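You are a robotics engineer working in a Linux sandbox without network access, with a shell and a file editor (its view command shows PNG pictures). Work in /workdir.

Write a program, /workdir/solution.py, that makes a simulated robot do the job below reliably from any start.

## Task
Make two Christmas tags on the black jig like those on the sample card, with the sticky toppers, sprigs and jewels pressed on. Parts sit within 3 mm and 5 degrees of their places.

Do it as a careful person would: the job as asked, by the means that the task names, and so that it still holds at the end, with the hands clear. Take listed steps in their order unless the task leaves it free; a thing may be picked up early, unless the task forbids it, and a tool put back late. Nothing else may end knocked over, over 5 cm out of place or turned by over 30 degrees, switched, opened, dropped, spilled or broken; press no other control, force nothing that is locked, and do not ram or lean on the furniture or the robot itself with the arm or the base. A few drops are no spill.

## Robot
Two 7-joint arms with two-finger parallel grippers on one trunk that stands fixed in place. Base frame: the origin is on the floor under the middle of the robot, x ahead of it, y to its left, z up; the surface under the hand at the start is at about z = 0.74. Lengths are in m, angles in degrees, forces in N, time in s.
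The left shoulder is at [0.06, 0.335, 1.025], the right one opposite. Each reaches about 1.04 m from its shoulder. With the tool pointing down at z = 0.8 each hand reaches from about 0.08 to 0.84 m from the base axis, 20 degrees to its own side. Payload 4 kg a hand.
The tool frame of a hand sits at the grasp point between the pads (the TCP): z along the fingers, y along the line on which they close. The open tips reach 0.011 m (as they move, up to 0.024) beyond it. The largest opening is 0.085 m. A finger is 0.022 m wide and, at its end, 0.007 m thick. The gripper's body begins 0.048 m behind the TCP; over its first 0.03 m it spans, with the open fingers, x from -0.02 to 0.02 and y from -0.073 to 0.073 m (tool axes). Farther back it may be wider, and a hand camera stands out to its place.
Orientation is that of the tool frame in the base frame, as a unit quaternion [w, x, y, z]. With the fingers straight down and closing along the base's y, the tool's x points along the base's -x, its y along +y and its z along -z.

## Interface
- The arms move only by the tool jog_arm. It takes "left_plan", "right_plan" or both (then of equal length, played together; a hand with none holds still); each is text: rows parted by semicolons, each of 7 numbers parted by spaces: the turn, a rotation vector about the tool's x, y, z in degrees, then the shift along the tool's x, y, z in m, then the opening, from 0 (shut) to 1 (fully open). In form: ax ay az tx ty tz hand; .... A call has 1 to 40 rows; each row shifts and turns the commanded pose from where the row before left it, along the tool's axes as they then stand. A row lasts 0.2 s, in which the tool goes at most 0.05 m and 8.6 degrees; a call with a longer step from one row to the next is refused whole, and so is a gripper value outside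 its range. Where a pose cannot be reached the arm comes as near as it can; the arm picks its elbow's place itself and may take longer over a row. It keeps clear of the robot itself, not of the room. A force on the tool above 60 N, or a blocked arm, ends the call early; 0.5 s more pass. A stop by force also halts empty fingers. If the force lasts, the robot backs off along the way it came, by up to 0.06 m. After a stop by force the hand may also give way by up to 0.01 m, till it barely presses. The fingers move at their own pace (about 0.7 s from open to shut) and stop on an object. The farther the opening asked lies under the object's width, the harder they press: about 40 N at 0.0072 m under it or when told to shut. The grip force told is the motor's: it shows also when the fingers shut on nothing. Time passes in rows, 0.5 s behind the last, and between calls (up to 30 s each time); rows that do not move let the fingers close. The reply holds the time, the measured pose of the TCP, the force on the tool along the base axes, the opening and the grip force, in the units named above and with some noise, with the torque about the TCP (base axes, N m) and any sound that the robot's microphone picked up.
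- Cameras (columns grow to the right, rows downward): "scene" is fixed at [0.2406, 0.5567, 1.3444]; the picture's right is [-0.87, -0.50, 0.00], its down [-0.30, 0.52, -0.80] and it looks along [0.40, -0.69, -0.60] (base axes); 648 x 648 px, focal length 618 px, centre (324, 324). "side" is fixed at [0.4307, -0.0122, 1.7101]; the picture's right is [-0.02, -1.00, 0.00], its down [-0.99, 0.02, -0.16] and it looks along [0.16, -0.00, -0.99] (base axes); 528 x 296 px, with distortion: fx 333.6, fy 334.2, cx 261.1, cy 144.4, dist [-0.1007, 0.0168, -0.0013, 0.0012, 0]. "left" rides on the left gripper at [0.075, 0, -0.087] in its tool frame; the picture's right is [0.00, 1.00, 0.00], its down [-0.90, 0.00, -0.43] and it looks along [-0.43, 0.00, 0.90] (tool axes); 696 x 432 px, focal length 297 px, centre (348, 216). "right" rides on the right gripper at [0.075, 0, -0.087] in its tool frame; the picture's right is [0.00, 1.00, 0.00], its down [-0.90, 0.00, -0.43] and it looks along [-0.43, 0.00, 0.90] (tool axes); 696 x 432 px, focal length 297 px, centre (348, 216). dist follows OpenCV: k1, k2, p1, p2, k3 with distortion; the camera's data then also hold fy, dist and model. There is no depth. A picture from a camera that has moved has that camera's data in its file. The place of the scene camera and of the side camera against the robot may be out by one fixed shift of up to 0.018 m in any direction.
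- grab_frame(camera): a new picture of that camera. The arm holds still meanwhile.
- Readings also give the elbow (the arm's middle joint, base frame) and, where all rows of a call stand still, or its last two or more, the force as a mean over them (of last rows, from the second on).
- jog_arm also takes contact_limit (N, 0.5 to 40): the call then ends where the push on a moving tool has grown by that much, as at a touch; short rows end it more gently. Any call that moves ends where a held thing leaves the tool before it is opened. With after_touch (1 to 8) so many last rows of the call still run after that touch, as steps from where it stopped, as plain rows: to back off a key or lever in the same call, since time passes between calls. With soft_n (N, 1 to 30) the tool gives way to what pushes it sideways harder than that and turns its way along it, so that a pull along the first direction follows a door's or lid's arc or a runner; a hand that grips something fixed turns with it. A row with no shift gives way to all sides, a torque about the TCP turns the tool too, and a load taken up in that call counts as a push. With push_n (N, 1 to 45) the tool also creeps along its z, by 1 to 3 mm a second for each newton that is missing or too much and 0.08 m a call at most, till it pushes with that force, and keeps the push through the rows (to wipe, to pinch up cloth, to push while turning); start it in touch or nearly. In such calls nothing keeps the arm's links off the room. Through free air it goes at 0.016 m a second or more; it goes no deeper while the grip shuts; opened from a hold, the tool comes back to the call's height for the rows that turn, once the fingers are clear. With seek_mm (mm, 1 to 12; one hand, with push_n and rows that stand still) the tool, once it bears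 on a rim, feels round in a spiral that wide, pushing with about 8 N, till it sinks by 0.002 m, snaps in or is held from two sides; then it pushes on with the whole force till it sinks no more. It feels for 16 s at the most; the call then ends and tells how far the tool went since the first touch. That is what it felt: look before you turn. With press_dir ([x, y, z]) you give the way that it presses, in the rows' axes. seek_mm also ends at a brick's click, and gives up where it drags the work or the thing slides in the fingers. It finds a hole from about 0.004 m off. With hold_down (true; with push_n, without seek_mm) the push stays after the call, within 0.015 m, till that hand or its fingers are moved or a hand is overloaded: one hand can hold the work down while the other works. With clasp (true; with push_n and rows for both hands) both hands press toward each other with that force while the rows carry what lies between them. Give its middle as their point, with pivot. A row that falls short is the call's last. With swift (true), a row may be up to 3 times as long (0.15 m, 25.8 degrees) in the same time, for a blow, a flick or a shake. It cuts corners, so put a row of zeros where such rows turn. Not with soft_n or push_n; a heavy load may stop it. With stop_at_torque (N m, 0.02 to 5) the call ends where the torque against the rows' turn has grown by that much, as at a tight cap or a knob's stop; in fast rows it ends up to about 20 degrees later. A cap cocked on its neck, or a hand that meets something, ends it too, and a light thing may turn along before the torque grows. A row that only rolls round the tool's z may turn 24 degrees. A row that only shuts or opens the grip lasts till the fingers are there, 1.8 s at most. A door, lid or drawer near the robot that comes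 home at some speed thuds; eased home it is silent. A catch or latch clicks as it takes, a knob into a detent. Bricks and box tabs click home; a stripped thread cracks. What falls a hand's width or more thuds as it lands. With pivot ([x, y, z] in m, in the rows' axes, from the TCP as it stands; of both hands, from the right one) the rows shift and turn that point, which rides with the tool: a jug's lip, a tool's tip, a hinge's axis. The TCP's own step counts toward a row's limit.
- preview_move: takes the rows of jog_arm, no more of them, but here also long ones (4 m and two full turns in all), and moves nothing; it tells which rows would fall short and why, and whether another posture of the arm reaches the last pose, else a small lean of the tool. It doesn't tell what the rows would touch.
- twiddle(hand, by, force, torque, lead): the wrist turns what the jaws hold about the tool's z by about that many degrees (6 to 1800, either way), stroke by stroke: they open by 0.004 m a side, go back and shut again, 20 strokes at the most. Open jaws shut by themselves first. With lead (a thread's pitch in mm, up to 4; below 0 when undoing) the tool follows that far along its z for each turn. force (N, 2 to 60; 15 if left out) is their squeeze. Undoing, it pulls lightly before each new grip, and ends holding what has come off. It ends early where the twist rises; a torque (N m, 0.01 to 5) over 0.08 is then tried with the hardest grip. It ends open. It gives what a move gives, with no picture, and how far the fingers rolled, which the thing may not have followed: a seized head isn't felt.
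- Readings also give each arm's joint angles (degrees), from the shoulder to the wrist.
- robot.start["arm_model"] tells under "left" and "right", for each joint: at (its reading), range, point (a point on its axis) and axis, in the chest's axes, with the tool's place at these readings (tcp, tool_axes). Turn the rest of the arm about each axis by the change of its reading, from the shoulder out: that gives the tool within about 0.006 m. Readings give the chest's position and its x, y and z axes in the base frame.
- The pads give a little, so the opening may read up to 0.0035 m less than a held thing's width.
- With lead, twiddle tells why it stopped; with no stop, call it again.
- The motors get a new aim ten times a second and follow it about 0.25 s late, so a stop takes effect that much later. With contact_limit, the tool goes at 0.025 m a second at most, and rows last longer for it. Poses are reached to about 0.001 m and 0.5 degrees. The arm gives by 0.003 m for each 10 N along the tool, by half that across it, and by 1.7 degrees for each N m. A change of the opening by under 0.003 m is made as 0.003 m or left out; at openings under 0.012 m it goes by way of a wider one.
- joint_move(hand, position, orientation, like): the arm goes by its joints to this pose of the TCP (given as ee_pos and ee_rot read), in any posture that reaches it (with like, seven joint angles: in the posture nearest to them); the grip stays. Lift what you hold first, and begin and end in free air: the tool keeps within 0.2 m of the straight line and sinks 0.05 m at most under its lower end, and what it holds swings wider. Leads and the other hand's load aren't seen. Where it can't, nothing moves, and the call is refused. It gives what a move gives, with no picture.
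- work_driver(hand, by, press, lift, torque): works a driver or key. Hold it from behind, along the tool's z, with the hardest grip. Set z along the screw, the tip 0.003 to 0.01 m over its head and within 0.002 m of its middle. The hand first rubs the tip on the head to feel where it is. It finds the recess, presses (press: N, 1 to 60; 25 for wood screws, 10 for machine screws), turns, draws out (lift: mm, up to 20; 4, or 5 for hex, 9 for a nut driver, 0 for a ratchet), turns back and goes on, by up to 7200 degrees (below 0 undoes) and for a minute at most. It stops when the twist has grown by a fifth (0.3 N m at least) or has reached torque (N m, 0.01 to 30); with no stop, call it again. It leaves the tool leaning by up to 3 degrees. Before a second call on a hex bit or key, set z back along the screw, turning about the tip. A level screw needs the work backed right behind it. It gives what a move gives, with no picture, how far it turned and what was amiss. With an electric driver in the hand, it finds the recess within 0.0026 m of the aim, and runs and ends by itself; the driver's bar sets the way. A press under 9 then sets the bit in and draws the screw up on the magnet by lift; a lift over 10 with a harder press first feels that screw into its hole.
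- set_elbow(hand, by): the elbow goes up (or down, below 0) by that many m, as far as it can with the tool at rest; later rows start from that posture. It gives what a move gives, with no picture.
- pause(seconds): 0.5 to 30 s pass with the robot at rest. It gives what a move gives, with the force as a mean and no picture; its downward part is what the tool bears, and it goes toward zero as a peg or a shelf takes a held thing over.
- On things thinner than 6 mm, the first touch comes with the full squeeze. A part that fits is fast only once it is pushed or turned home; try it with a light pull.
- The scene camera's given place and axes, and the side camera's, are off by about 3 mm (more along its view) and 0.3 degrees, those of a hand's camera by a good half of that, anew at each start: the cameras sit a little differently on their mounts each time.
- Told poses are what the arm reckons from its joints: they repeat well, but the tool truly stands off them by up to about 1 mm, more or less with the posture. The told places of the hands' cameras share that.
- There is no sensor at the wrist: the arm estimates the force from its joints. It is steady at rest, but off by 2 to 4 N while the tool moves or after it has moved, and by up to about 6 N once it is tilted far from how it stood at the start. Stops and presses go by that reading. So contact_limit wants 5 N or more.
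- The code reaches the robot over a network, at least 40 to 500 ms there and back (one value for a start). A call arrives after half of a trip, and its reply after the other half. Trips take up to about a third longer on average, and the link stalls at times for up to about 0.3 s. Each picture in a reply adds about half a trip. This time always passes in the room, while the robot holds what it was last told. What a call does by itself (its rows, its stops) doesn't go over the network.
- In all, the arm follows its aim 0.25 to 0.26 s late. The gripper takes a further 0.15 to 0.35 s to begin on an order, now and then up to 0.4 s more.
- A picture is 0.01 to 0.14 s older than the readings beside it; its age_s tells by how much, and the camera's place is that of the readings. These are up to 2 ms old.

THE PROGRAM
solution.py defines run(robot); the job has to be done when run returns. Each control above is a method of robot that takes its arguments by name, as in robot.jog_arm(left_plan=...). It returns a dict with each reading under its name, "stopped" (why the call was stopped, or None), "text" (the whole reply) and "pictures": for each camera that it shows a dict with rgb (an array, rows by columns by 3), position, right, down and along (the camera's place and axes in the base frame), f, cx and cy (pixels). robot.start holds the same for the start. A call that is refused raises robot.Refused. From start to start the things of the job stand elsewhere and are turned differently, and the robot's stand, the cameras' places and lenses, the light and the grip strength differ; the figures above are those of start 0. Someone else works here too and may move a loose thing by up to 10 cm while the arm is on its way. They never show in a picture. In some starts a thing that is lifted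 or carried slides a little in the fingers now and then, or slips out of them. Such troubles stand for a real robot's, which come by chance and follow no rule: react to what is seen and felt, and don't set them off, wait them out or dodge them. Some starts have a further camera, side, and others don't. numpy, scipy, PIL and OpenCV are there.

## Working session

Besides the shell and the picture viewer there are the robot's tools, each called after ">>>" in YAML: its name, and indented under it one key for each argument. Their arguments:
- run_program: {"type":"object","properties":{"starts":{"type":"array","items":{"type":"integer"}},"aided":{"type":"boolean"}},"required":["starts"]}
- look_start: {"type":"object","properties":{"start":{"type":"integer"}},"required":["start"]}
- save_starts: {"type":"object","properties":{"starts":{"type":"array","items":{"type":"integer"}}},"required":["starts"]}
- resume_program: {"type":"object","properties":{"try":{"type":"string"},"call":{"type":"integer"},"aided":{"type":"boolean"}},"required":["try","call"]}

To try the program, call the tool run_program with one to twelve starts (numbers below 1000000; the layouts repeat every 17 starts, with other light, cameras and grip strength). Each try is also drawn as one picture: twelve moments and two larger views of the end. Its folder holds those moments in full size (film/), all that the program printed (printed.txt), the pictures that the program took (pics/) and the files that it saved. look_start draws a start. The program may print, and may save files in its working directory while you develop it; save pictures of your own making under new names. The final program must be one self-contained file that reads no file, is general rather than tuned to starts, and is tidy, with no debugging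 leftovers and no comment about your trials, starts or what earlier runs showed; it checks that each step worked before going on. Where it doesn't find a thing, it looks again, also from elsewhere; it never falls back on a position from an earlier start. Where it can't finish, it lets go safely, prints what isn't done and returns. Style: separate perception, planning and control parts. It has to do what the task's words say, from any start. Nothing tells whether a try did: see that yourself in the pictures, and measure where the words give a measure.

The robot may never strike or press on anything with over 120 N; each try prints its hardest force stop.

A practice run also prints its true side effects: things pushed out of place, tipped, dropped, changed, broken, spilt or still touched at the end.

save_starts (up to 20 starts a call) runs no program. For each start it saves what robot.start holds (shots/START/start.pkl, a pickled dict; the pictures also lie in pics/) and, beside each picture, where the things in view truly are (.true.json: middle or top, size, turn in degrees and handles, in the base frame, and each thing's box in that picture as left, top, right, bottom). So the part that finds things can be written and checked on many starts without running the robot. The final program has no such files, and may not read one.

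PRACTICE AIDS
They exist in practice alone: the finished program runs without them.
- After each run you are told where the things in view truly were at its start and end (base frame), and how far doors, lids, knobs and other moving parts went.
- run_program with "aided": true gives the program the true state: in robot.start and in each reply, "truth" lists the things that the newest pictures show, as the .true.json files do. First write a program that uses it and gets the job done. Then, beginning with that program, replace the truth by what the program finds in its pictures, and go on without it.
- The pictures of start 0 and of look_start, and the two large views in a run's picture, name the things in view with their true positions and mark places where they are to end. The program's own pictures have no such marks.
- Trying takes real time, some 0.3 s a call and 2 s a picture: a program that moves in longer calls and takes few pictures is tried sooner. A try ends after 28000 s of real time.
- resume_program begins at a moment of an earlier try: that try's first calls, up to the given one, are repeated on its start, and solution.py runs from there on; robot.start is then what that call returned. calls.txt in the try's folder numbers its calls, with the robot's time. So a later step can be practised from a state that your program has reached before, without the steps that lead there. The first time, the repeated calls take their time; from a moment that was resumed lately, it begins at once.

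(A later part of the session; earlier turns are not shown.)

View /workdir/tmp/m.png

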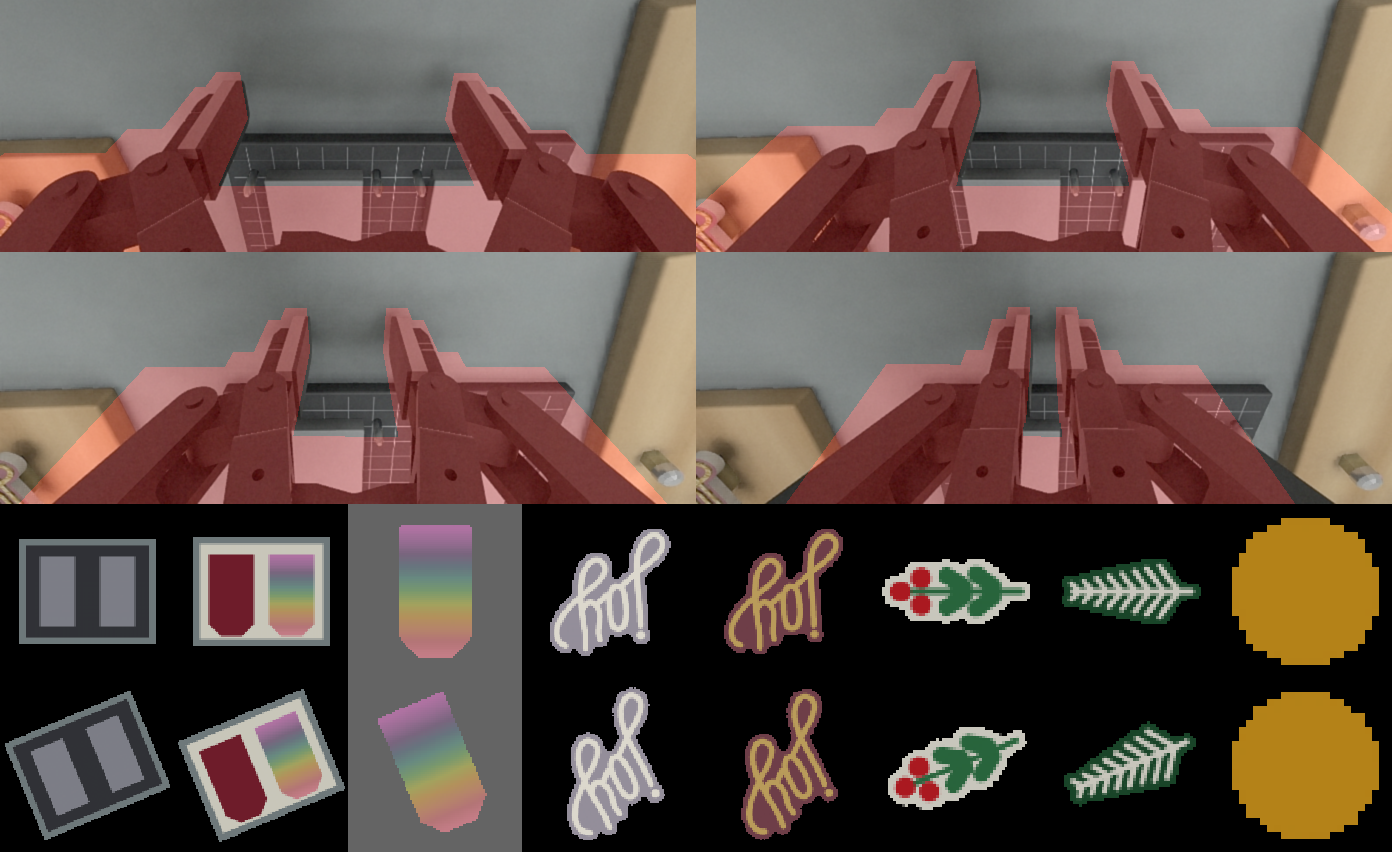

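```bash
cd /workdir && ls -la . src tmp runs && cat build.sh && cat src/a_head.py && cat src/b_perception.py
```

```text
.:
total 84
drwxr-xr-x  8 agent agent  4096 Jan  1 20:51 .
drwxr-xr-x 22 root  root   4096 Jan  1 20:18 ..
-rw-r--r--  1 agent agent  4209 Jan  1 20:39 ba.py
-rwxr-xr-x  1 agent agent   126 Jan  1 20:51 build.sh
-rw-r--r--  1 agent agent  1786 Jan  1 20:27 explore_lib.py
-rw-r--r--  1 agent agent 23604 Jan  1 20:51 main.py
drwxr-xr-x  2 agent agent  4096 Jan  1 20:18 pics
drwxr-xr-x  7 agent agent  4096 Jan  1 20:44 runs
drwxr-xr-x 19 agent agent  4096 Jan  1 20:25 shots
-rw-r--r--  1 agent agent  4113 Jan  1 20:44 solution.py
drwxr-xr-x  2 agent agent  4096 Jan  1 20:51 src
drwxr-xr-x  3 agent agent  4096 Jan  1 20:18 start0
drwxr-xr-x  2 agent agent  4096 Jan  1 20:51 tmp
-rw-r--r--  1 agent agent  1158 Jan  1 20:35 tools.py

runs:
total 28
drwxr-xr-x 7 agent agent 4096 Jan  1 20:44 .
drwxr-xr-x 8 agent agent 4096 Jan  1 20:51 ..
drwxr-xr-x 4 agent agent 4096 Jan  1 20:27 002_start0
drwxr-xr-x 4 agent agent 4096 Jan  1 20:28 003_start0
drwxr-xr-x 4 agent agent 4096 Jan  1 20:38 004_start11
drwxr-xr-x 4 agent agent 4096 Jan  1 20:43 005_start11
drwxr-xr-x 4 agent agent 4096 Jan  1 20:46 006_start11

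src:
total 36
drwxr-xr-x 2 agent agent  4096 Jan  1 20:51 .
drwxr-xr-x 8 agent agent  4096 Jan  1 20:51 ..
-rw-r--r-- 1 agent agent  2753 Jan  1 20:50 a_head.py
-rw-r--r-- 1 agent agent  5913 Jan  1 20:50 b_perception.py
-rw-r--r-- 1 agent agent 14938 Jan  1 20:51 c_models.py

tmp:
total 67104
drwxr-xr-x 2 agent agent     4096 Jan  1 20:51 .
drwxr-xr-x 8 agent agent     4096 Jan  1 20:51 ..
-rw-r--r-- 1 agent agent     2904 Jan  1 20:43 fitdraw.py
-rw-r--r-- 1 agent agent     1908 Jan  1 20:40 jigm.py
-rw-r--r-- 1 agent agent   916003 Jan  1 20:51 m.png
-rw-r--r-- 1 agent agent  3195110 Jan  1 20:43 m2.png
-rw-r--r-- 1 agent agent     1088 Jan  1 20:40 parts.py
-rw-r--r-- 1 agent agent     1340 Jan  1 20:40 prof.py
-rw-r--r-- 1 agent agent     2371 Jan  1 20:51 t1.py
-rw-r--r-- 1 agent agent  1658955 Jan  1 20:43 tagb.png
-rw-r--r-- 1 agent agent  1536208 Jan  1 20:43 tagr.png
-rw-r--r-- 1 agent agent 30682530 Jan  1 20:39 v11.pkl
-rw-r--r-- 1 agent agent 30682530 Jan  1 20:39 views11.pkl
#!/bin/bash
cd /workdir; cat src/[a-h]_*.py > main.py
cp main.py solution.py
if [ -n "$1" ]; then cat "$1" >> solution.py; fi
"""Make two Christmas tags on the jig, like those on the sample card.

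The hand cameras find the jig, the sample and the loose parts by matching drawings of them.
The places of the trimmings are read off the sample. The tags go on the jig's pins, then the
sprigs, toppers and jewels are set on them and pressed down, as the leaflet shows.

A pose of a flat thing is [x, y, z of its underside, yaw in radians] in the base frame.
A thing's own x runs toward the tag's hole. Drawings are in mm, all else is in m.
"""
import itertools
from dataclasses import dataclass

import cv2
import numpy as np
from scipy import ndimage
from scipy.interpolate import CubicSpline
from scipy.spatial import cKDTree
from scipy.spatial.transform import Rotation

MM = 0.001
UP = np.array([0.0, 0.0, 1.0])

# The gripper.
MAX_OPENING = 85 * MM
FINGER_HALF_WIDTH = 11 * MM
FINGER_THICKNESS = 7.5 * MM

# Heights above the table.
NOMINAL_TABLE = 0.74
CARD_TOP = 2 * MM
PAD_TOP = 16 * MM
PEDESTAL_TOP = 22 * MM

# The jig: two pads, each with a pin for the tag's hole and two guide pins (x, y, radius).
PAD_OFFSET = 43 * MM
PAD_PINS = MM * np.array([(45, 0, 2.3), (-47, 32.2, 2.5), (-47, -32.2, 2.5)])

PLACE_TOLERANCE = 3 * MM
TURN_TOLERANCE = np.radians(5)


class Trouble(Exception):
    """A step did not work."""


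# --------------------------------------------------------------------------------------
# Geometry
# --------------------------------------------------------------------------------------

def wrap(angle):
    return (angle + np.pi) % (2 * np.pi) - np.pi


def turn(yaw):
    return Rotation.from_rotvec([0, 0, yaw]).as_matrix()


def compose(frame, local):
    """The pose that lies at local within frame."""
    return np.r_[frame[:3] + turn(frame[3]) @ np.asarray(local[:3], float), wrap(frame[3] + local[3])]


def relative(frame, pose):
    """Where pose lies within frame."""
    return np.r_[turn(-frame[3]) @ (pose[:3] - frame[:3]), wrap(pose[3] - frame[3])]


def spread(poses, points):
    """Points (n, 3) of a thing, for each of its poses (k, 4), in the base frame: (k, n, 3)."""
    poses = np.atleast_2d(poses)[:, None, :]
    cos, sin = np.cos(poses[..., 3]), np.sin(poses[..., 3])
    x, y, z = points.T
    return np.stack([poses[..., 0] + cos * x - sin * y, poses[..., 1] + sin * x + cos * y,
                     poses[..., 2] + z], axis=-1)


def apart(first, second):
    """Horizontal distance between two poses or points."""
    return float(np.hypot(first[0] - second[0], first[1] - second[1]))


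def tip_reach(opening):
    """How far the fingertips stand out beyond the TCP."""
    return MM * np.interp(opening / MM, [0, 12, 22, 35, 50, 58, 70, 85],
                          [24.0, 24.2, 23.9, 23.2, 21.0, 19.4, 16.3, 10.7])


# --------------------------------------------------------------------------------------
# Perception: pictures
# --------------------------------------------------------------------------------------

class View:
    """A picture from a hand camera that can be read at points in space."""

    def __init__(self, picture, tool, opening, mount_error):
        self.tool = tool
        self.axes = np.array([picture["right"], picture["down"], picture["along"]], float)
        self.told_origin = np.array(picture["position"], float)
        self.mount_error = mount_error
        self.focal = picture["f"]
        self.centre = np.array([picture["cx"], picture["cy"]]) - 0.5
        rgb = cv2.GaussianBlur(picture["rgb"].astype(np.float32), (0, 0), 0.6)
        self.image = np.dstack([rgb, self._past_the_gripper(rgb.shape[:2], opening)])

    @property
    def origin(self):
        return self.told_origin + self.tool[1] @ self.mount_error

    def _pixels(self, points):
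        local = (points - self.origin) @ self.axes.T
        return local[..., :2] / np.maximum(local[..., 2:], 1e-3) * self.focal + self.centre

    def _past_the_gripper(self, shape, opening):
        """1 where the picture shows the room, 0 where it shows the gripper."""
        gap, tip = opening / 2 - 0.5 * MM, tip_reach(opening)
        blocks = [((-0.02, 0.02), (-0.04, 0.04), (-0.06, -0.046))]
        for side in (-1, 1):
            blocks += [((-0.0115, 0.0115), (side * gap, side * (gap + 0.009)), (tip - 0.04, tip)),
                       ((-0.009, 0.009), (side * gap, side * (gap + 0.015)), (tip - 0.04, tip - 0.006)),
                       ((-0.015, 0.016), (side * (gap + 0.001), side * (gap + 0.018)), (-0.06, tip - 0.036)),
                       ((-0.02, 0.021), (side * (gap + 0.002), side * (gap + 0.036)), (-0.06, tip - 0.049))]
        mask = np.ones(shape, np.float32)
        for block in blocks:
            corners = np.array(list(itertools.product(*block))) @ self.tool[1].T + self.tool[0]
            cv2.fillConvexPoly(mask, cv2.convexHull(self._pixels(corners).round().astype(np.int32)), 0)
        return mask

    def read(self, points):
        """Colours at an array of points (rows, columns, 3), and which of them are in sight."""
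        pixels = self._pixels(points).astype(np.float32)
        values = cv2.remap(self.image, pixels[..., 0], pixels[..., 1], cv2.INTER_LINEAR)
        return values[..., :3], values[..., 3] > 0.99

    def from_above(self, middle, radius, z, step):
        """The level z round middle as a map: its points, colours and which are in sight."""
        ticks = np.arange(-radius, radius, step)
        x, y = np.meshgrid(middle[0] + ticks, middle[1] + ticks, indexing="ij")
        points = np.dstack([x, y, np.full_like(x, z)])
        return (points, *self.read(points))


def chroma(rgb):
    """Colour without brightness."""
    return (rgb + 4) / (rgb + 4).sum(axis=-1, keepdims=True)


def contrast(first, second):
    """How much two colours differ: 0 for not at all, toward 1 for a strong edge."""
    step = np.linalg.norm(first - second, axis=-1) / ((first + second).mean(axis=-1) / 2 + 40)
    return step / (step + 0.25)


def weighted_mean(values, weights):
    return (values * weights).sum(axis=1) / np.maximum(weights.sum(axis=1), 1e-6)


class Drawing:
    """A small top view of a thing, in mm about its middle."""
    STEP = 0.125

    def __init__(self, half_size):
        self.half = int(half_size / self.STEP)
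        self.rgb = np.zeros((2 * self.half + 1, 2 * self.half + 1, 3), np.uint8)

    @property
    def mask(self):
        return self.rgb.any(axis=2)

    def _cells(self, points):
        return (np.array(points, float)[:, ::-1] / self.STEP + self.half).round().astype(np.int32)

    def polygon(self, colour, corners):
        cv2.fillPoly(self.rgb, [self._cells(corners)], colour)

    def box(self, colour, x, y, half_x, half_y):
        self.polygon(colour, [(x + a * half_x, y + b * half_y) for a, b in ((1, 1), (1, -1), (-1, -1), (-1, 1))])

    def stroke(self, colour, width, points):
        """A smooth line through points; a single point gives a dot."""
        points = np.array(points, float)
        if len(points) > 2:
            along = np.r_[0, np.cumsum(np.linalg.norm(np.diff(points, axis=0), axis=1) ** 0.5)]
            points = CubicSpline(along, points, bc_type="natural")(np.linspace(0, along[-1], 200))
        cells = self._cells(np.vstack([points, points[-1:]]))
        cv2.polylines(self.rgb, [cells], False, colour, int(width / self.STEP))

    def backing(self, colour, border, rounding=2.0):
        """Lay a sheet under what is drawn, cut out with this border."""
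        grown = ndimage.distance_transform_edt(~self.mask) * self.STEP < border + rounding
        sheet = ndimage.distance_transform_edt(ndimage.binary_fill_holes(grown)) * self.STEP > rounding
        self.rgb[sheet & ~self.mask] = colour

    def outline(self):
        """Points along the outer edge, in m."""
        contours, _ = cv2.findContours(self.mask.astype(np.uint8), cv2.RETR_EXTERNAL, cv2.CHAIN_APPROX_NONE)
        return (max(contours, key=len)[::4, 0, ::-1] - self.half) * self.STEP * MM

    def render(self, step, yaw=0.0):
        """Colours and mask on a grid of this step (m), for the thing turned by yaw."""
        shrink = self.STEP * MM / step
        size = 2 * int(self.half * shrink / 2) * 2 + 1
        layers = np.dstack([self.rgb, self.mask]).astype(np.float32)
        layers = cv2.resize(layers, (2 * size, 2 * size), interpolation=cv2.INTER_AREA)
        scale = shrink * len(self.rgb) / (2 * size)
        matrix = cv2.getRotationMatrix2D((size - 0.5, size - 0.5), np.degrees(yaw), scale)
        matrix[:, 2] += (size - 1) / 2 - (size - 0.5)
        layers = cv2.warpAffine(layers, matrix, (size, size))
        return layers[..., :3] / np.maximum(layers[..., 3:], 1e-3), layers[..., 3] > 0.8
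```

```bash
cd /workdir && cat src/c_models.py && cat tmp/t1.py && cat tools.py
```

```text
# --------------------------------------------------------------------------------------
# Perception: how things look, and where they lie
# --------------------------------------------------------------------------------------

class Shape:
    """A flat thing. Subclasses say how well poses of it fit a picture."""
    symmetry = 1
    map_step = 0.7 * MM
    good = 0.6

    def __init__(self, name, drawing, height):
        self.name, self.drawing, self.height = name, drawing, height
        self.outline = drawing.outline()
        self.radius = np.linalg.norm(self.outline, axis=1).max()

    def score(self, view, poses, blur):
        """For each pose a measure to maximise; blur (m) widens its peak."""
        raise NotImplementedError

    def quality(self, view, pose):
        """From 0 to 1: how surely the thing is seen at this pose."""
        raise NotImplementedError

    def features(self, rgb):
        return rgb

    def template(self, yaw):
        return self.drawing.render(self.map_step, yaw)

    def likeness(self, rgb, seen, yaws):
        """For each cell of a map, how like the thing it looks, and at which yaw."""
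        image = self.features(rgb).astype(np.float32)
        image[~seen] = image[seen].mean(axis=0)
        maps = []
        for yaw in yaws:
            colours, mask = self.template(yaw)
            padded = cv2.copyMakeBorder(image, *[len(mask) // 2] * 4, cv2.BORDER_REPLICATE)
            match = cv2.matchTemplate(padded, self.features(colours).astype(np.float32),
                                      cv2.TM_CCOEFF_NORMED, mask=mask.astype(np.uint8))
            maps.append(np.where(np.abs(match) <= 1, match, 0))
        return np.max(maps, axis=0), np.asarray(yaws)[np.argmax(maps, axis=0)]

    def ring(self, z):
        return np.c_[self.outline, np.full(len(self.outline), z)]


class Printed(Shape):
    """A thing known by the picture on its face."""

    def __init__(self, name, drawing, height, face):
        super().__init__(name, drawing, height)
        step = np.sqrt(drawing.mask.sum() / 1400) * drawing.STEP * MM
        colours, mask = drawing.render(step)
        cells = np.argwhere(mask) - len(mask) // 2
        self.points = np.c_[cells * step, np.full(len(cells), face)]
        self.colours = colours[mask]

    def score(self, view, poses, blur=0):
        rgb, seen = view.read(spread(poses, self.points))
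        weights = seen[..., None].astype(np.float32)
        found, wanted = ((c - weighted_mean(c, weights)[:, None]) * weights for c in (rgb, self.colours[None]))
        norm = np.sqrt((found ** 2).sum(axis=(1, 2)) * (wanted ** 2).sum(axis=(1, 2)))
        return (found * wanted).sum(axis=(1, 2)) / (norm + 1) * np.minimum(seen.mean(axis=1) / 0.45, 1)

    def quality(self, view, pose):
        rgb, seen = view.read(spread(pose, self.points))
        if not seen.any():
            return 0.0
        off_colour = np.linalg.norm(chroma(rgb[seen].mean(axis=0)) - chroma(self.colours[seen[0]].mean(axis=0)))
        return float(self.score(view, pose)[0] - 6 * max(off_colour - 0.08, 0))


class Edged(Shape):
    """A thing known by its edges: rows of x, y, z, the outward normal's x and y, and the
    depth of a wall under the edge that looks like the top."""

    def __init__(self, name, drawing, height, edges):
        super().__init__(name, drawing, height)
        self.edges = edges

    def _strength(self, view, poses, width, shift=0.0):
        """Contrast across each edge, moved outward by shift, and whether it is in sight."""
        points = spread(poses, self.edges[:, :3])
        normals = spread(poses, self.edges[:, :3] + np.pad(self.edges[:, 3:5], ((0, 0), (0, 1)))) - points
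        faces_camera = ((view.origin - points) * normals).sum(axis=-1) > 0
        points[..., 2] -= faces_camera * self.edges[:, 5]
        inner, inner_seen = view.read(points + (shift - width) * normals)
        outer, outer_seen = view.read(points + (shift + width) * normals)
        return contrast(inner, outer), inner_seen & outer_seen

    def score(self, view, poses, blur):
        width = max(blur, np.linalg.norm(view.origin - np.atleast_2d(poses)[0, :3]) / view.focal)
        strength, seen = self._strength(view, poses, width)
        return weighted_mean(strength, seen) * np.minimum(seen.mean(axis=1) / 0.3, 1)

    def quality(self, view, pose):
        """The share of the edges that are stronger than what lies just beside them."""
        width = 1.2 * np.linalg.norm(view.origin - pose[:3]) / view.focal
        strength, seen = self._strength(view, pose, width)
        beside = np.maximum(*(self._strength(view, pose, width, side * 3 * width)[0] for side in (-1, 1)))
        sharp = (strength > beside) & (strength > 0.25)
        return float(weighted_mean(sharp, seen)[0] * min(seen.mean() / 0.3, 1))


class Tag(Edged):
    map_step = 1.5 * MM

    def features(self, rgb):
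        return chroma(rgb)

    def template(self, yaw):
        """The tag within a neutral border."""
        colours, mask = super().template(yaw)
        colours[~mask] = 100
        return colours, ndimage.binary_dilation(mask, iterations=4)

    def quality(self, view, pose):
        colours, mask = self.drawing.render(4 * MM)
        cells = np.argwhere(mask) - len(mask) // 2
        rgb, seen = view.read(spread(pose, np.c_[cells * 4 * MM, np.full(len(cells), self.height)]))
        alike = np.linalg.norm(chroma(rgb) - chroma(colours[mask]), axis=-1) < 0.17
        return super().quality(view, pose) * min(weighted_mean(alike, seen)[0] / 0.5, 1)


class Jewel(Edged):
    """A round faceted stone, known by the rim of its crown and by its colour."""
    symmetry = 10
    map_step = 0.6 * MM
    RADIUS, WALL, HEIGHT = 6.0 * MM, 3.3 * MM, 6.5 * MM

    def __init__(self, name, colour, colour_range):
        drawing = Drawing(8)
        drawing.stroke(colour, 2 * self.RADIUS / MM, [(0, 0)])
        super().__init__(name, drawing, self.HEIGHT, circle_edges((0, 0), self.RADIUS, self.WALL, 64))
        self.tint, self.colour_range = chroma(np.array(colour, float)), colour_range

    def _has_colour(self, rgb):
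        return (np.linalg.norm(chroma(rgb) - self.tint, axis=-1) < self.colour_range) & (rgb.max(axis=-1) > 45)

    def likeness(self, rgb, seen, yaws):
        ring = np.zeros(seen.shape, np.float32)
        reach = self.RADIUS / self.map_step

        def shifted(image, offset):
            return cv2.warpAffine(image, np.c_[np.eye(2), -offset[::-1]], seen.shape[::-1])

        for normal in self.edges[::4, 3:5]:
            ring += contrast(shifted(rgb, normal * (reach - 2)), shifted(rgb, normal * (reach + 2))) / 16
        disc = self.drawing.render(self.map_step)[1].astype(np.float32)
        coloured = cv2.filter2D((self._has_colour(rgb) & seen).astype(np.float32), -1, disc / disc.sum())
        return ring * np.minimum(coloured / 0.6, 1), np.full(seen.shape, yaws[len(yaws) // 2])

    def quality(self, view, pose):
        crown = np.vstack([circle_edges((0, 0), r * MM, 5 * MM, 8 * r)[:, :3] for r in (1, 2, 3, 4)])
        rgb, seen = view.read(spread(pose, crown))
        return super().quality(view, pose) * min(weighted_mean(self._has_colour(rgb), seen)[0] / 0.5, 1)


def circle_edges(middle, radius, z, count):
    angles = np.arange(count) * 2 * np.pi / count
    normals = np.c_[np.cos(angles), np.sin(angles)]
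    return np.c_[middle + radius * normals, np.full(count, z), normals, np.zeros(count)]


def polygon_edges(corners, z, wall):
    """Edge samples along a polygon (mm, anticlockwise), leaving out its rounded corners."""
    corners, rows = np.array(corners, float) * MM, []
    for start, end in zip(corners, np.roll(corners, -1, axis=0)):
        length = np.linalg.norm(end - start)
        along = (end - start) / length
        rows += [[*(start + s * along), z, along[1], -along[0], wall]
                 for s in np.linspace(2.5 * MM, length - 2.5 * MM, int(length / MM))]
    return np.array(rows)


def rectangle(y, half_x, half_y):
    return [(half_x, y - half_y), (half_x, y + half_y), (-half_x, y + half_y), (-half_x, y - half_y)]


TAG_CORNERS = [(53, -14), (53, 14), (37.5, 29), (-53, 29), (-53, -29), (37.5, -29)]
BURGUNDY = [(110, 28, 42)]
RAINBOW = [(175, 115, 162), (152, 110, 147), (122, 102, 127), (104, 117, 126), (105, 139, 129), (122, 153, 109),
           (163, 163, 95), (179, 146, 92), (182, 133, 107), (180, 117, 119), (195, 125, 134)]
JOY_SCRIPT = [
    [(13.9, 12.6), (4.1, 12.1), (-10.0, 11.1), (-19.8, 13.6), (-23.0, 18.6), (-19.5, 21.6), (-13.6, 18.4),
     (-8.9, 12.6), (-1.6, 4.4)],
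    [(-2.1, 3.7), (-1.4, 5.0), (13.5, 6.0), (14.8, 2.1), (6.7, 0.0), (-0.1, 0.5), (-2.3, 2.5)],
    [(1.6, -1.3), (4.9, -4.8)],
    [(19.6, -3.8), (16.2, -4.5), (7.7, -4.4), (4.4, -8.0), (7.8, -11.3)],
    [(23.2, -9.8), (17.2, -9.9), (3.4, -11.7), (-9.5, -9.7), (-12.8, -4.6), (-8.5, -1.9), (-1.4, -7.4),
     (1.3, -10.9), (13.2, -20.8), (20.4, -20.3), (22.2, -17.7)]]


def draw_tag(drawing, bands, x=0, y=0):
    """A tag whose colour runs through the bands from its foot to its hole."""
    blank = Drawing(drawing.half * drawing.STEP)
    blank.polygon((1, 1, 1), np.add(TAG_CORNERS, (x, y)))
    rows, columns = np.nonzero(blank.mask)
    along = (rows - drawing.half) * drawing.STEP - x
    for channel, values in enumerate(np.transpose(bands)):
        drawing.rgb[rows, columns, channel] = np.interp(along, np.linspace(-50, 50, len(bands)), values)


def make_tag(name, bands):
    drawing = Drawing(70)
    draw_tag(drawing, bands)
    hole = circle_edges((PAD_PINS[0, 0], 0), 2.85 * MM, 2 * MM, 16)
    return Tag(name, drawing, 2 * MM, np.vstack([polygon_edges(TAG_CORNERS, 2 * MM, 2 * MM), hole]))


def make_topper(name, script, sheet, scale):
    drawing = Drawing(36)
    drawing.stroke(script, 3.4 * scale, [(17.7 * scale, 12.8 * scale)])
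    for line in JOY_SCRIPT:
        drawing.stroke(script, 2.3 * scale, np.multiply(line, scale))
    drawing.backing(sheet, 1.6)
    return Printed(name, drawing, 5.4 * MM, 5.4 * MM)


def make_berry_sprig():
    drawing, green, red = Drawing(22), (40, 100, 60), (170, 25, 32)
    drawing.stroke(green, 1.2, [(0, 15.6), (0, -11.5)])
    for side in (-1, 1):
        drawing.stroke(green, 4.0, [(1.4 * side, 8.7), (4.2 * side, 4.6)])
        drawing.stroke(green, 3.9, [(1.3 * side, 1.6), (3.9 * side, -2.7)])
        drawing.stroke(red, 4.9, [(3.2 * side, -8.9)])
    drawing.stroke(red, 4.9, [(0, -13.9)])
    drawing.backing((200, 198, 188), 1.5)
    return Printed("berry sprig", drawing, 5.0 * MM, 4.6 * MM)


def make_fir_sprig():
    drawing, white = Drawing(22), (200, 198, 188)
    drawing.stroke(white, 1.25, [(0, 14.8), (0, -14.2)])
    for k, side in itertools.product(range(8), (-1, 1)):
        drawing.stroke(white, 1.25, [(0, 11.5 - 3.49 * k), ((6.2 - 0.6 * k) * side, 6.9 - 3.1 * k)])
    drawing.backing((25, 68, 40), 1.1)
    return Printed("fir sprig", drawing, 5.0 * MM, 5.0 * MM)


def make_jig():
    drawing, plate, pads = Drawing(125), rectangle(0, 66, 89), [rectangle(y, 50, 25) for y in (-43, 43)]
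    drawing.polygon((110, 120, 122), rectangle(0, 74, 97))
    drawing.polygon((48, 50, 54), plate)
    for pad in pads:
        drawing.polygon((125, 126, 134), pad)
    edges = [polygon_edges(plate, 8.2 * MM, 8.2 * MM)[::2]] + [polygon_edges(pad, PAD_TOP, 0) for pad in pads]
    jig = Edged("jig", drawing, PAD_TOP, np.vstack(edges))
    jig.map_step = 2 * MM
    return jig


def make_sample_card():
    drawing, card = Drawing(115), rectangle(0, 62, 80)
    drawing.polygon((110, 120, 122), rectangle(0, 70, 88))
    drawing.polygon((200, 198, 186), card)
    draw_tag(drawing, RAINBOW, 5, 39)
    draw_tag(drawing, BURGUNDY, 5, -39)
    shape = Edged("sample card", drawing, CARD_TOP, polygon_edges(card, CARD_TOP, 0))
    shape.map_step = 2 * MM
    return shape


JIG = make_jig()
SAMPLE_CARD = make_sample_card()
RAINBOW_TAG = make_tag("rainbow tag", RAINBOW)
BURGUNDY_TAG = make_tag("burgundy tag", BURGUNDY)
WHITE_TOPPER = make_topper("white topper", (220, 216, 205), (148, 142, 154), 1.0)
GOLD_TOPPER = make_topper("gold topper", (185, 155, 90), (110, 62, 72), 0.985)
BERRY_SPRIG = make_berry_sprig()
FIR_SPRIG = make_fir_sprig()
SILVER_JEWEL = Jewel("silver jewel", (150, 150, 154), 0.07)
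GOLD_JEWEL = Jewel("gold jewel", (180, 130, 24), 0.12)


def refine(shape, views, pose, start=0.8 * MM, free_height=False):
    """Climb from pose to the best fit of the shape in all the views."""
    ray = pose[:3] - np.mean([view.origin for view in views], axis=0)
    moves = [[1, 0, 0, 0], [0, 1, 0, 0]]
    if shape.symmetry == 1:
        moves.append([0, 0, 0, 1 / shape.radius])
    if free_height:
        moves.append([*(2 * ray / ray[2]), 0])
    moves = np.array(list(itertools.product((0, -1, 1), repeat=len(moves)))) @ np.array(moves)
    step = start
    while step > 0.04 * MM:
        for _ in range(8):
            poses = pose + step * moves
            best = np.argmax(sum(shape.score(view, poses, step) for view in views))
            pose = poses[best]
            if best == 0:
                break
        step /= 2
    return pose


def track(shape, view, guess, reach=6 * MM, swing=np.radians(12)):
    """The best pose of the shape near a guess, and its quality."""
    step = 1 * MM if shape.radius < 40 * MM else 1.5 * MM
    shifts = step * np.arange(-int(reach / step), int(reach / step) + 1)
    count = int(swing * shape.radius / step / 1.5) if shape.symmetry == 1 else 0
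    turns = swing * np.arange(-count, count + 1) / max(count, 1)
    poses = guess + np.array(list(itertools.product(shifts, shifts, [0], turns)))
    scores = np.concatenate([shape.score(view, poses[i:i + 200], step) for i in range(0, len(poses), 200)])
    pose = refine(shape, [view], poses[np.argmax(scores)], step / 2)
    return pose, shape.quality(view, pose)


def search(shape, view, middle, radius, yaw_range=np.radians(24), count=3):
    """Poses of the shape at the height of middle and within radius of it, with their
    qualities, best first."""
    points, rgb, seen = view.from_above(middle, radius + shape.radius, middle[2] + 0.7 * shape.height, shape.map_step)
    if seen.mean() < 0.01:
        return []
    steps = int(np.ceil(yaw_range / np.radians(8)))
    likeness, yaws = shape.likeness(rgb, seen, middle[3] + yaw_range * np.arange(-steps, steps + 1) / max(steps, 1))
    likeness[~seen | (np.linalg.norm(points[..., :2] - middle[:2], axis=-1) > radius)] = 0
    peaks = np.argwhere((likeness == ndimage.maximum_filter(likeness, int(1.5 * shape.radius / shape.map_step)))
                        & (likeness > 0.25))
    found = []
    for cell in sorted(map(tuple, peaks), key=lambda cell: -likeness[cell])[:count]:
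        pose = refine(shape, [view], np.r_[points[cell][:2], middle[2], yaws[cell]], 2 * shape.map_step)
        found.append((pose, shape.quality(view, pose)))
    return sorted(found, key=lambda item: -item[1])


import sys,time; sys.path.insert(0,'.')
t=time.time()
from main import *
print('import',time.time()-t)
import tools as T
from tools import load,save,grid
V=load('tmp/v11.pkl')
def mk(n,pic=None):
    d=load(f'runs/004_start11/{n}.pkl');s=d['state'];q=s['right_ee_rot']
    return View(pic or V[n],(np.array(s['right_ee_pos']),Rotation.from_quat(q[1:]+q[:1]).as_matrix()),s['right_grip_width'],np.zeros(3))
def fmt(p): return '%.1f %.1f %.1f %.1f'%(*(p[:3]*1e3),np.degrees(p[3]))
ims=[]
for w in ['85','58','35','12']:
    v=mk('fing_'+w,load(f'runs/004_start11/fing_{w}.pkl')['pictures']['right']);im=255*(v.image[...,:3]/255)**.6;im[...,0]+=60*(1-v.image[...,3]);ims.append(im.clip(0,255).astype(np.uint8)[180:])
for yaw in (0,0.4):
    r=[cv2.resize(s.template(yaw)[0],(174,174),interpolation=cv2.INTER_NEAREST).clip(0,255).astype(np.uint8) for s in [JIG,SAMPLE_CARD,RAINBOW_TAG,WHITE_TOPPER,GOLD_TOPPER,BERRY_SPRIG,FIR_SPRIG,GOLD_JEWEL]]
    ims2=np.hstack(r) if yaw==0 else np.vstack([ims2,np.hstack(r)])
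save('tmp/m.png',np.vstack([grid(ims,2),ims2]))
for sh,g,c in [(JIG,'jig',(0.525,-0.025,0.74)),(SAMPLE_CARD,'sb',(0.685,-0.025,0.74)),(BURGUNDY_TAG,'btag',(0.659,-0.264,0.762)),(RAINBOW_TAG,'rtag',(0.561,0.198,0.762)),(GOLD_TOPPER,'gtop',(0.508,-0.237,0.762)),(WHITE_TOPPER,'wtop',(0.418,0.142,0.762)),(BERRY_SPRIG,'berry',(0.552,0.123,0.762)),(FIR_SPRIG,'berry',(0.607,0.133,0.762)),(SILVER_JEWEL,'berry',(0.498,0.114,0.762)),(GOLD_JEWEL,'gj',(0.581,-0.194,0.762)),
  (BURGUNDY_TAG,'sb',(0.69,-0.065,0.742)),(GOLD_TOPPER,'sb',(0.69,-0.065,0.744)),(RAINBOW_TAG,'sr',(0.69,0.015,0.742)),(WHITE_TOPPER,'sr',(0.69,0.015,0.744)),(BERRY_SPRIG,'sr',(0.66,0.015,0.744)),(FIR_SPRIG,'sr',(0.71,0.015,0.744)),(SILVER_JEWEL,'sr',(0.66,0,0.744))]:
    print(sh.name,c); vs=[]
    for y in [0,90,180,270]:
        n=f'{g}_{y}'
        if n not in V: continue
        v=mk(n);t=time.time();f=search(sh,v,np.r_[c,0],0.04)
        if not f: print('  none');continue
        p=refine(sh,[v],f[0][0],0.4*MM,True)
        print('  ',n,fmt(f[0][0]),[round(q,2) for _,q in f],'| freez',fmt(p),'%.1fs'%(time.time()-t))
        if f[0][1]>0.5: vs.append(v);last=f[0][0]
    if vs: print('   joint',fmt(refine(sh,vs,last,0.4*MM,True)))
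for n in ['sb_0','sb_90','sb_180','sb_270']: print([(fmt(p),round(q,2)) for p,q in search(GOLD_JEWEL,mk(n),np.r_[0.69,-0.065,0.744,0],0.06,count=6)])
import pickle,cv2,numpy as np,json,glob
def project(c,P):
    d=np.asarray(P,float)-c['position']
    z=d@c['along']; x=d@c['right']/z; y=d@c['down']/z
    if 'dist' in c:
        k1,k2,p1,p2,k3=c['dist']; r2=x*x+y*y; k=1+k1*r2+k2*r2**2+k3*r2**3
        x,y=x*k+2*p1*x*y+p2*(r2+2*x*x),y*k+p1*(r2+2*y*y)+2*p2*x*y
    return np.stack([c['cx']+c['f']*x,c['cy']+c.get('fy',c['f'])*y],-1)
def ortho(c,centre,z,size,res,yaw=0,off=-0.5):
    """top view, picture up = +x (turned by yaw), picture right = -y"""
    h,w=int(size[0]/res),int(size[1]/res)
    a,b=np.meshgrid(-(np.arange(h)-(h-1)/2)*res,-(np.arange(w)-(w-1)/2)*res,indexing='ij')
    cs,sn=np.cos(np.radians(yaw)),np.sin(np.radians(yaw))
    P=np.stack([centre[0]+cs*a-sn*b,centre[1]+sn*a+cs*b,np.full_like(a,z)],-1)
    uv=(project(c,P)+off).astype(np.float32)
    return cv2.remap(c['rgb'],uv[...,0],uv[...,1],cv2.INTER_CUBIC)
def grid(ims,n):
    ims=list(ims)
    while len(ims)%n: ims.append(ims[0]*0)
    return np.vstack([np.hstack(ims[i:i+n]) for i in range(0,len(ims),n)])
def save(name,rgb): cv2.imwrite(name,np.ascontiguousarray(rgb[...,::-1]))
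def load(p): return pickle.load(open(p,'rb'))
```

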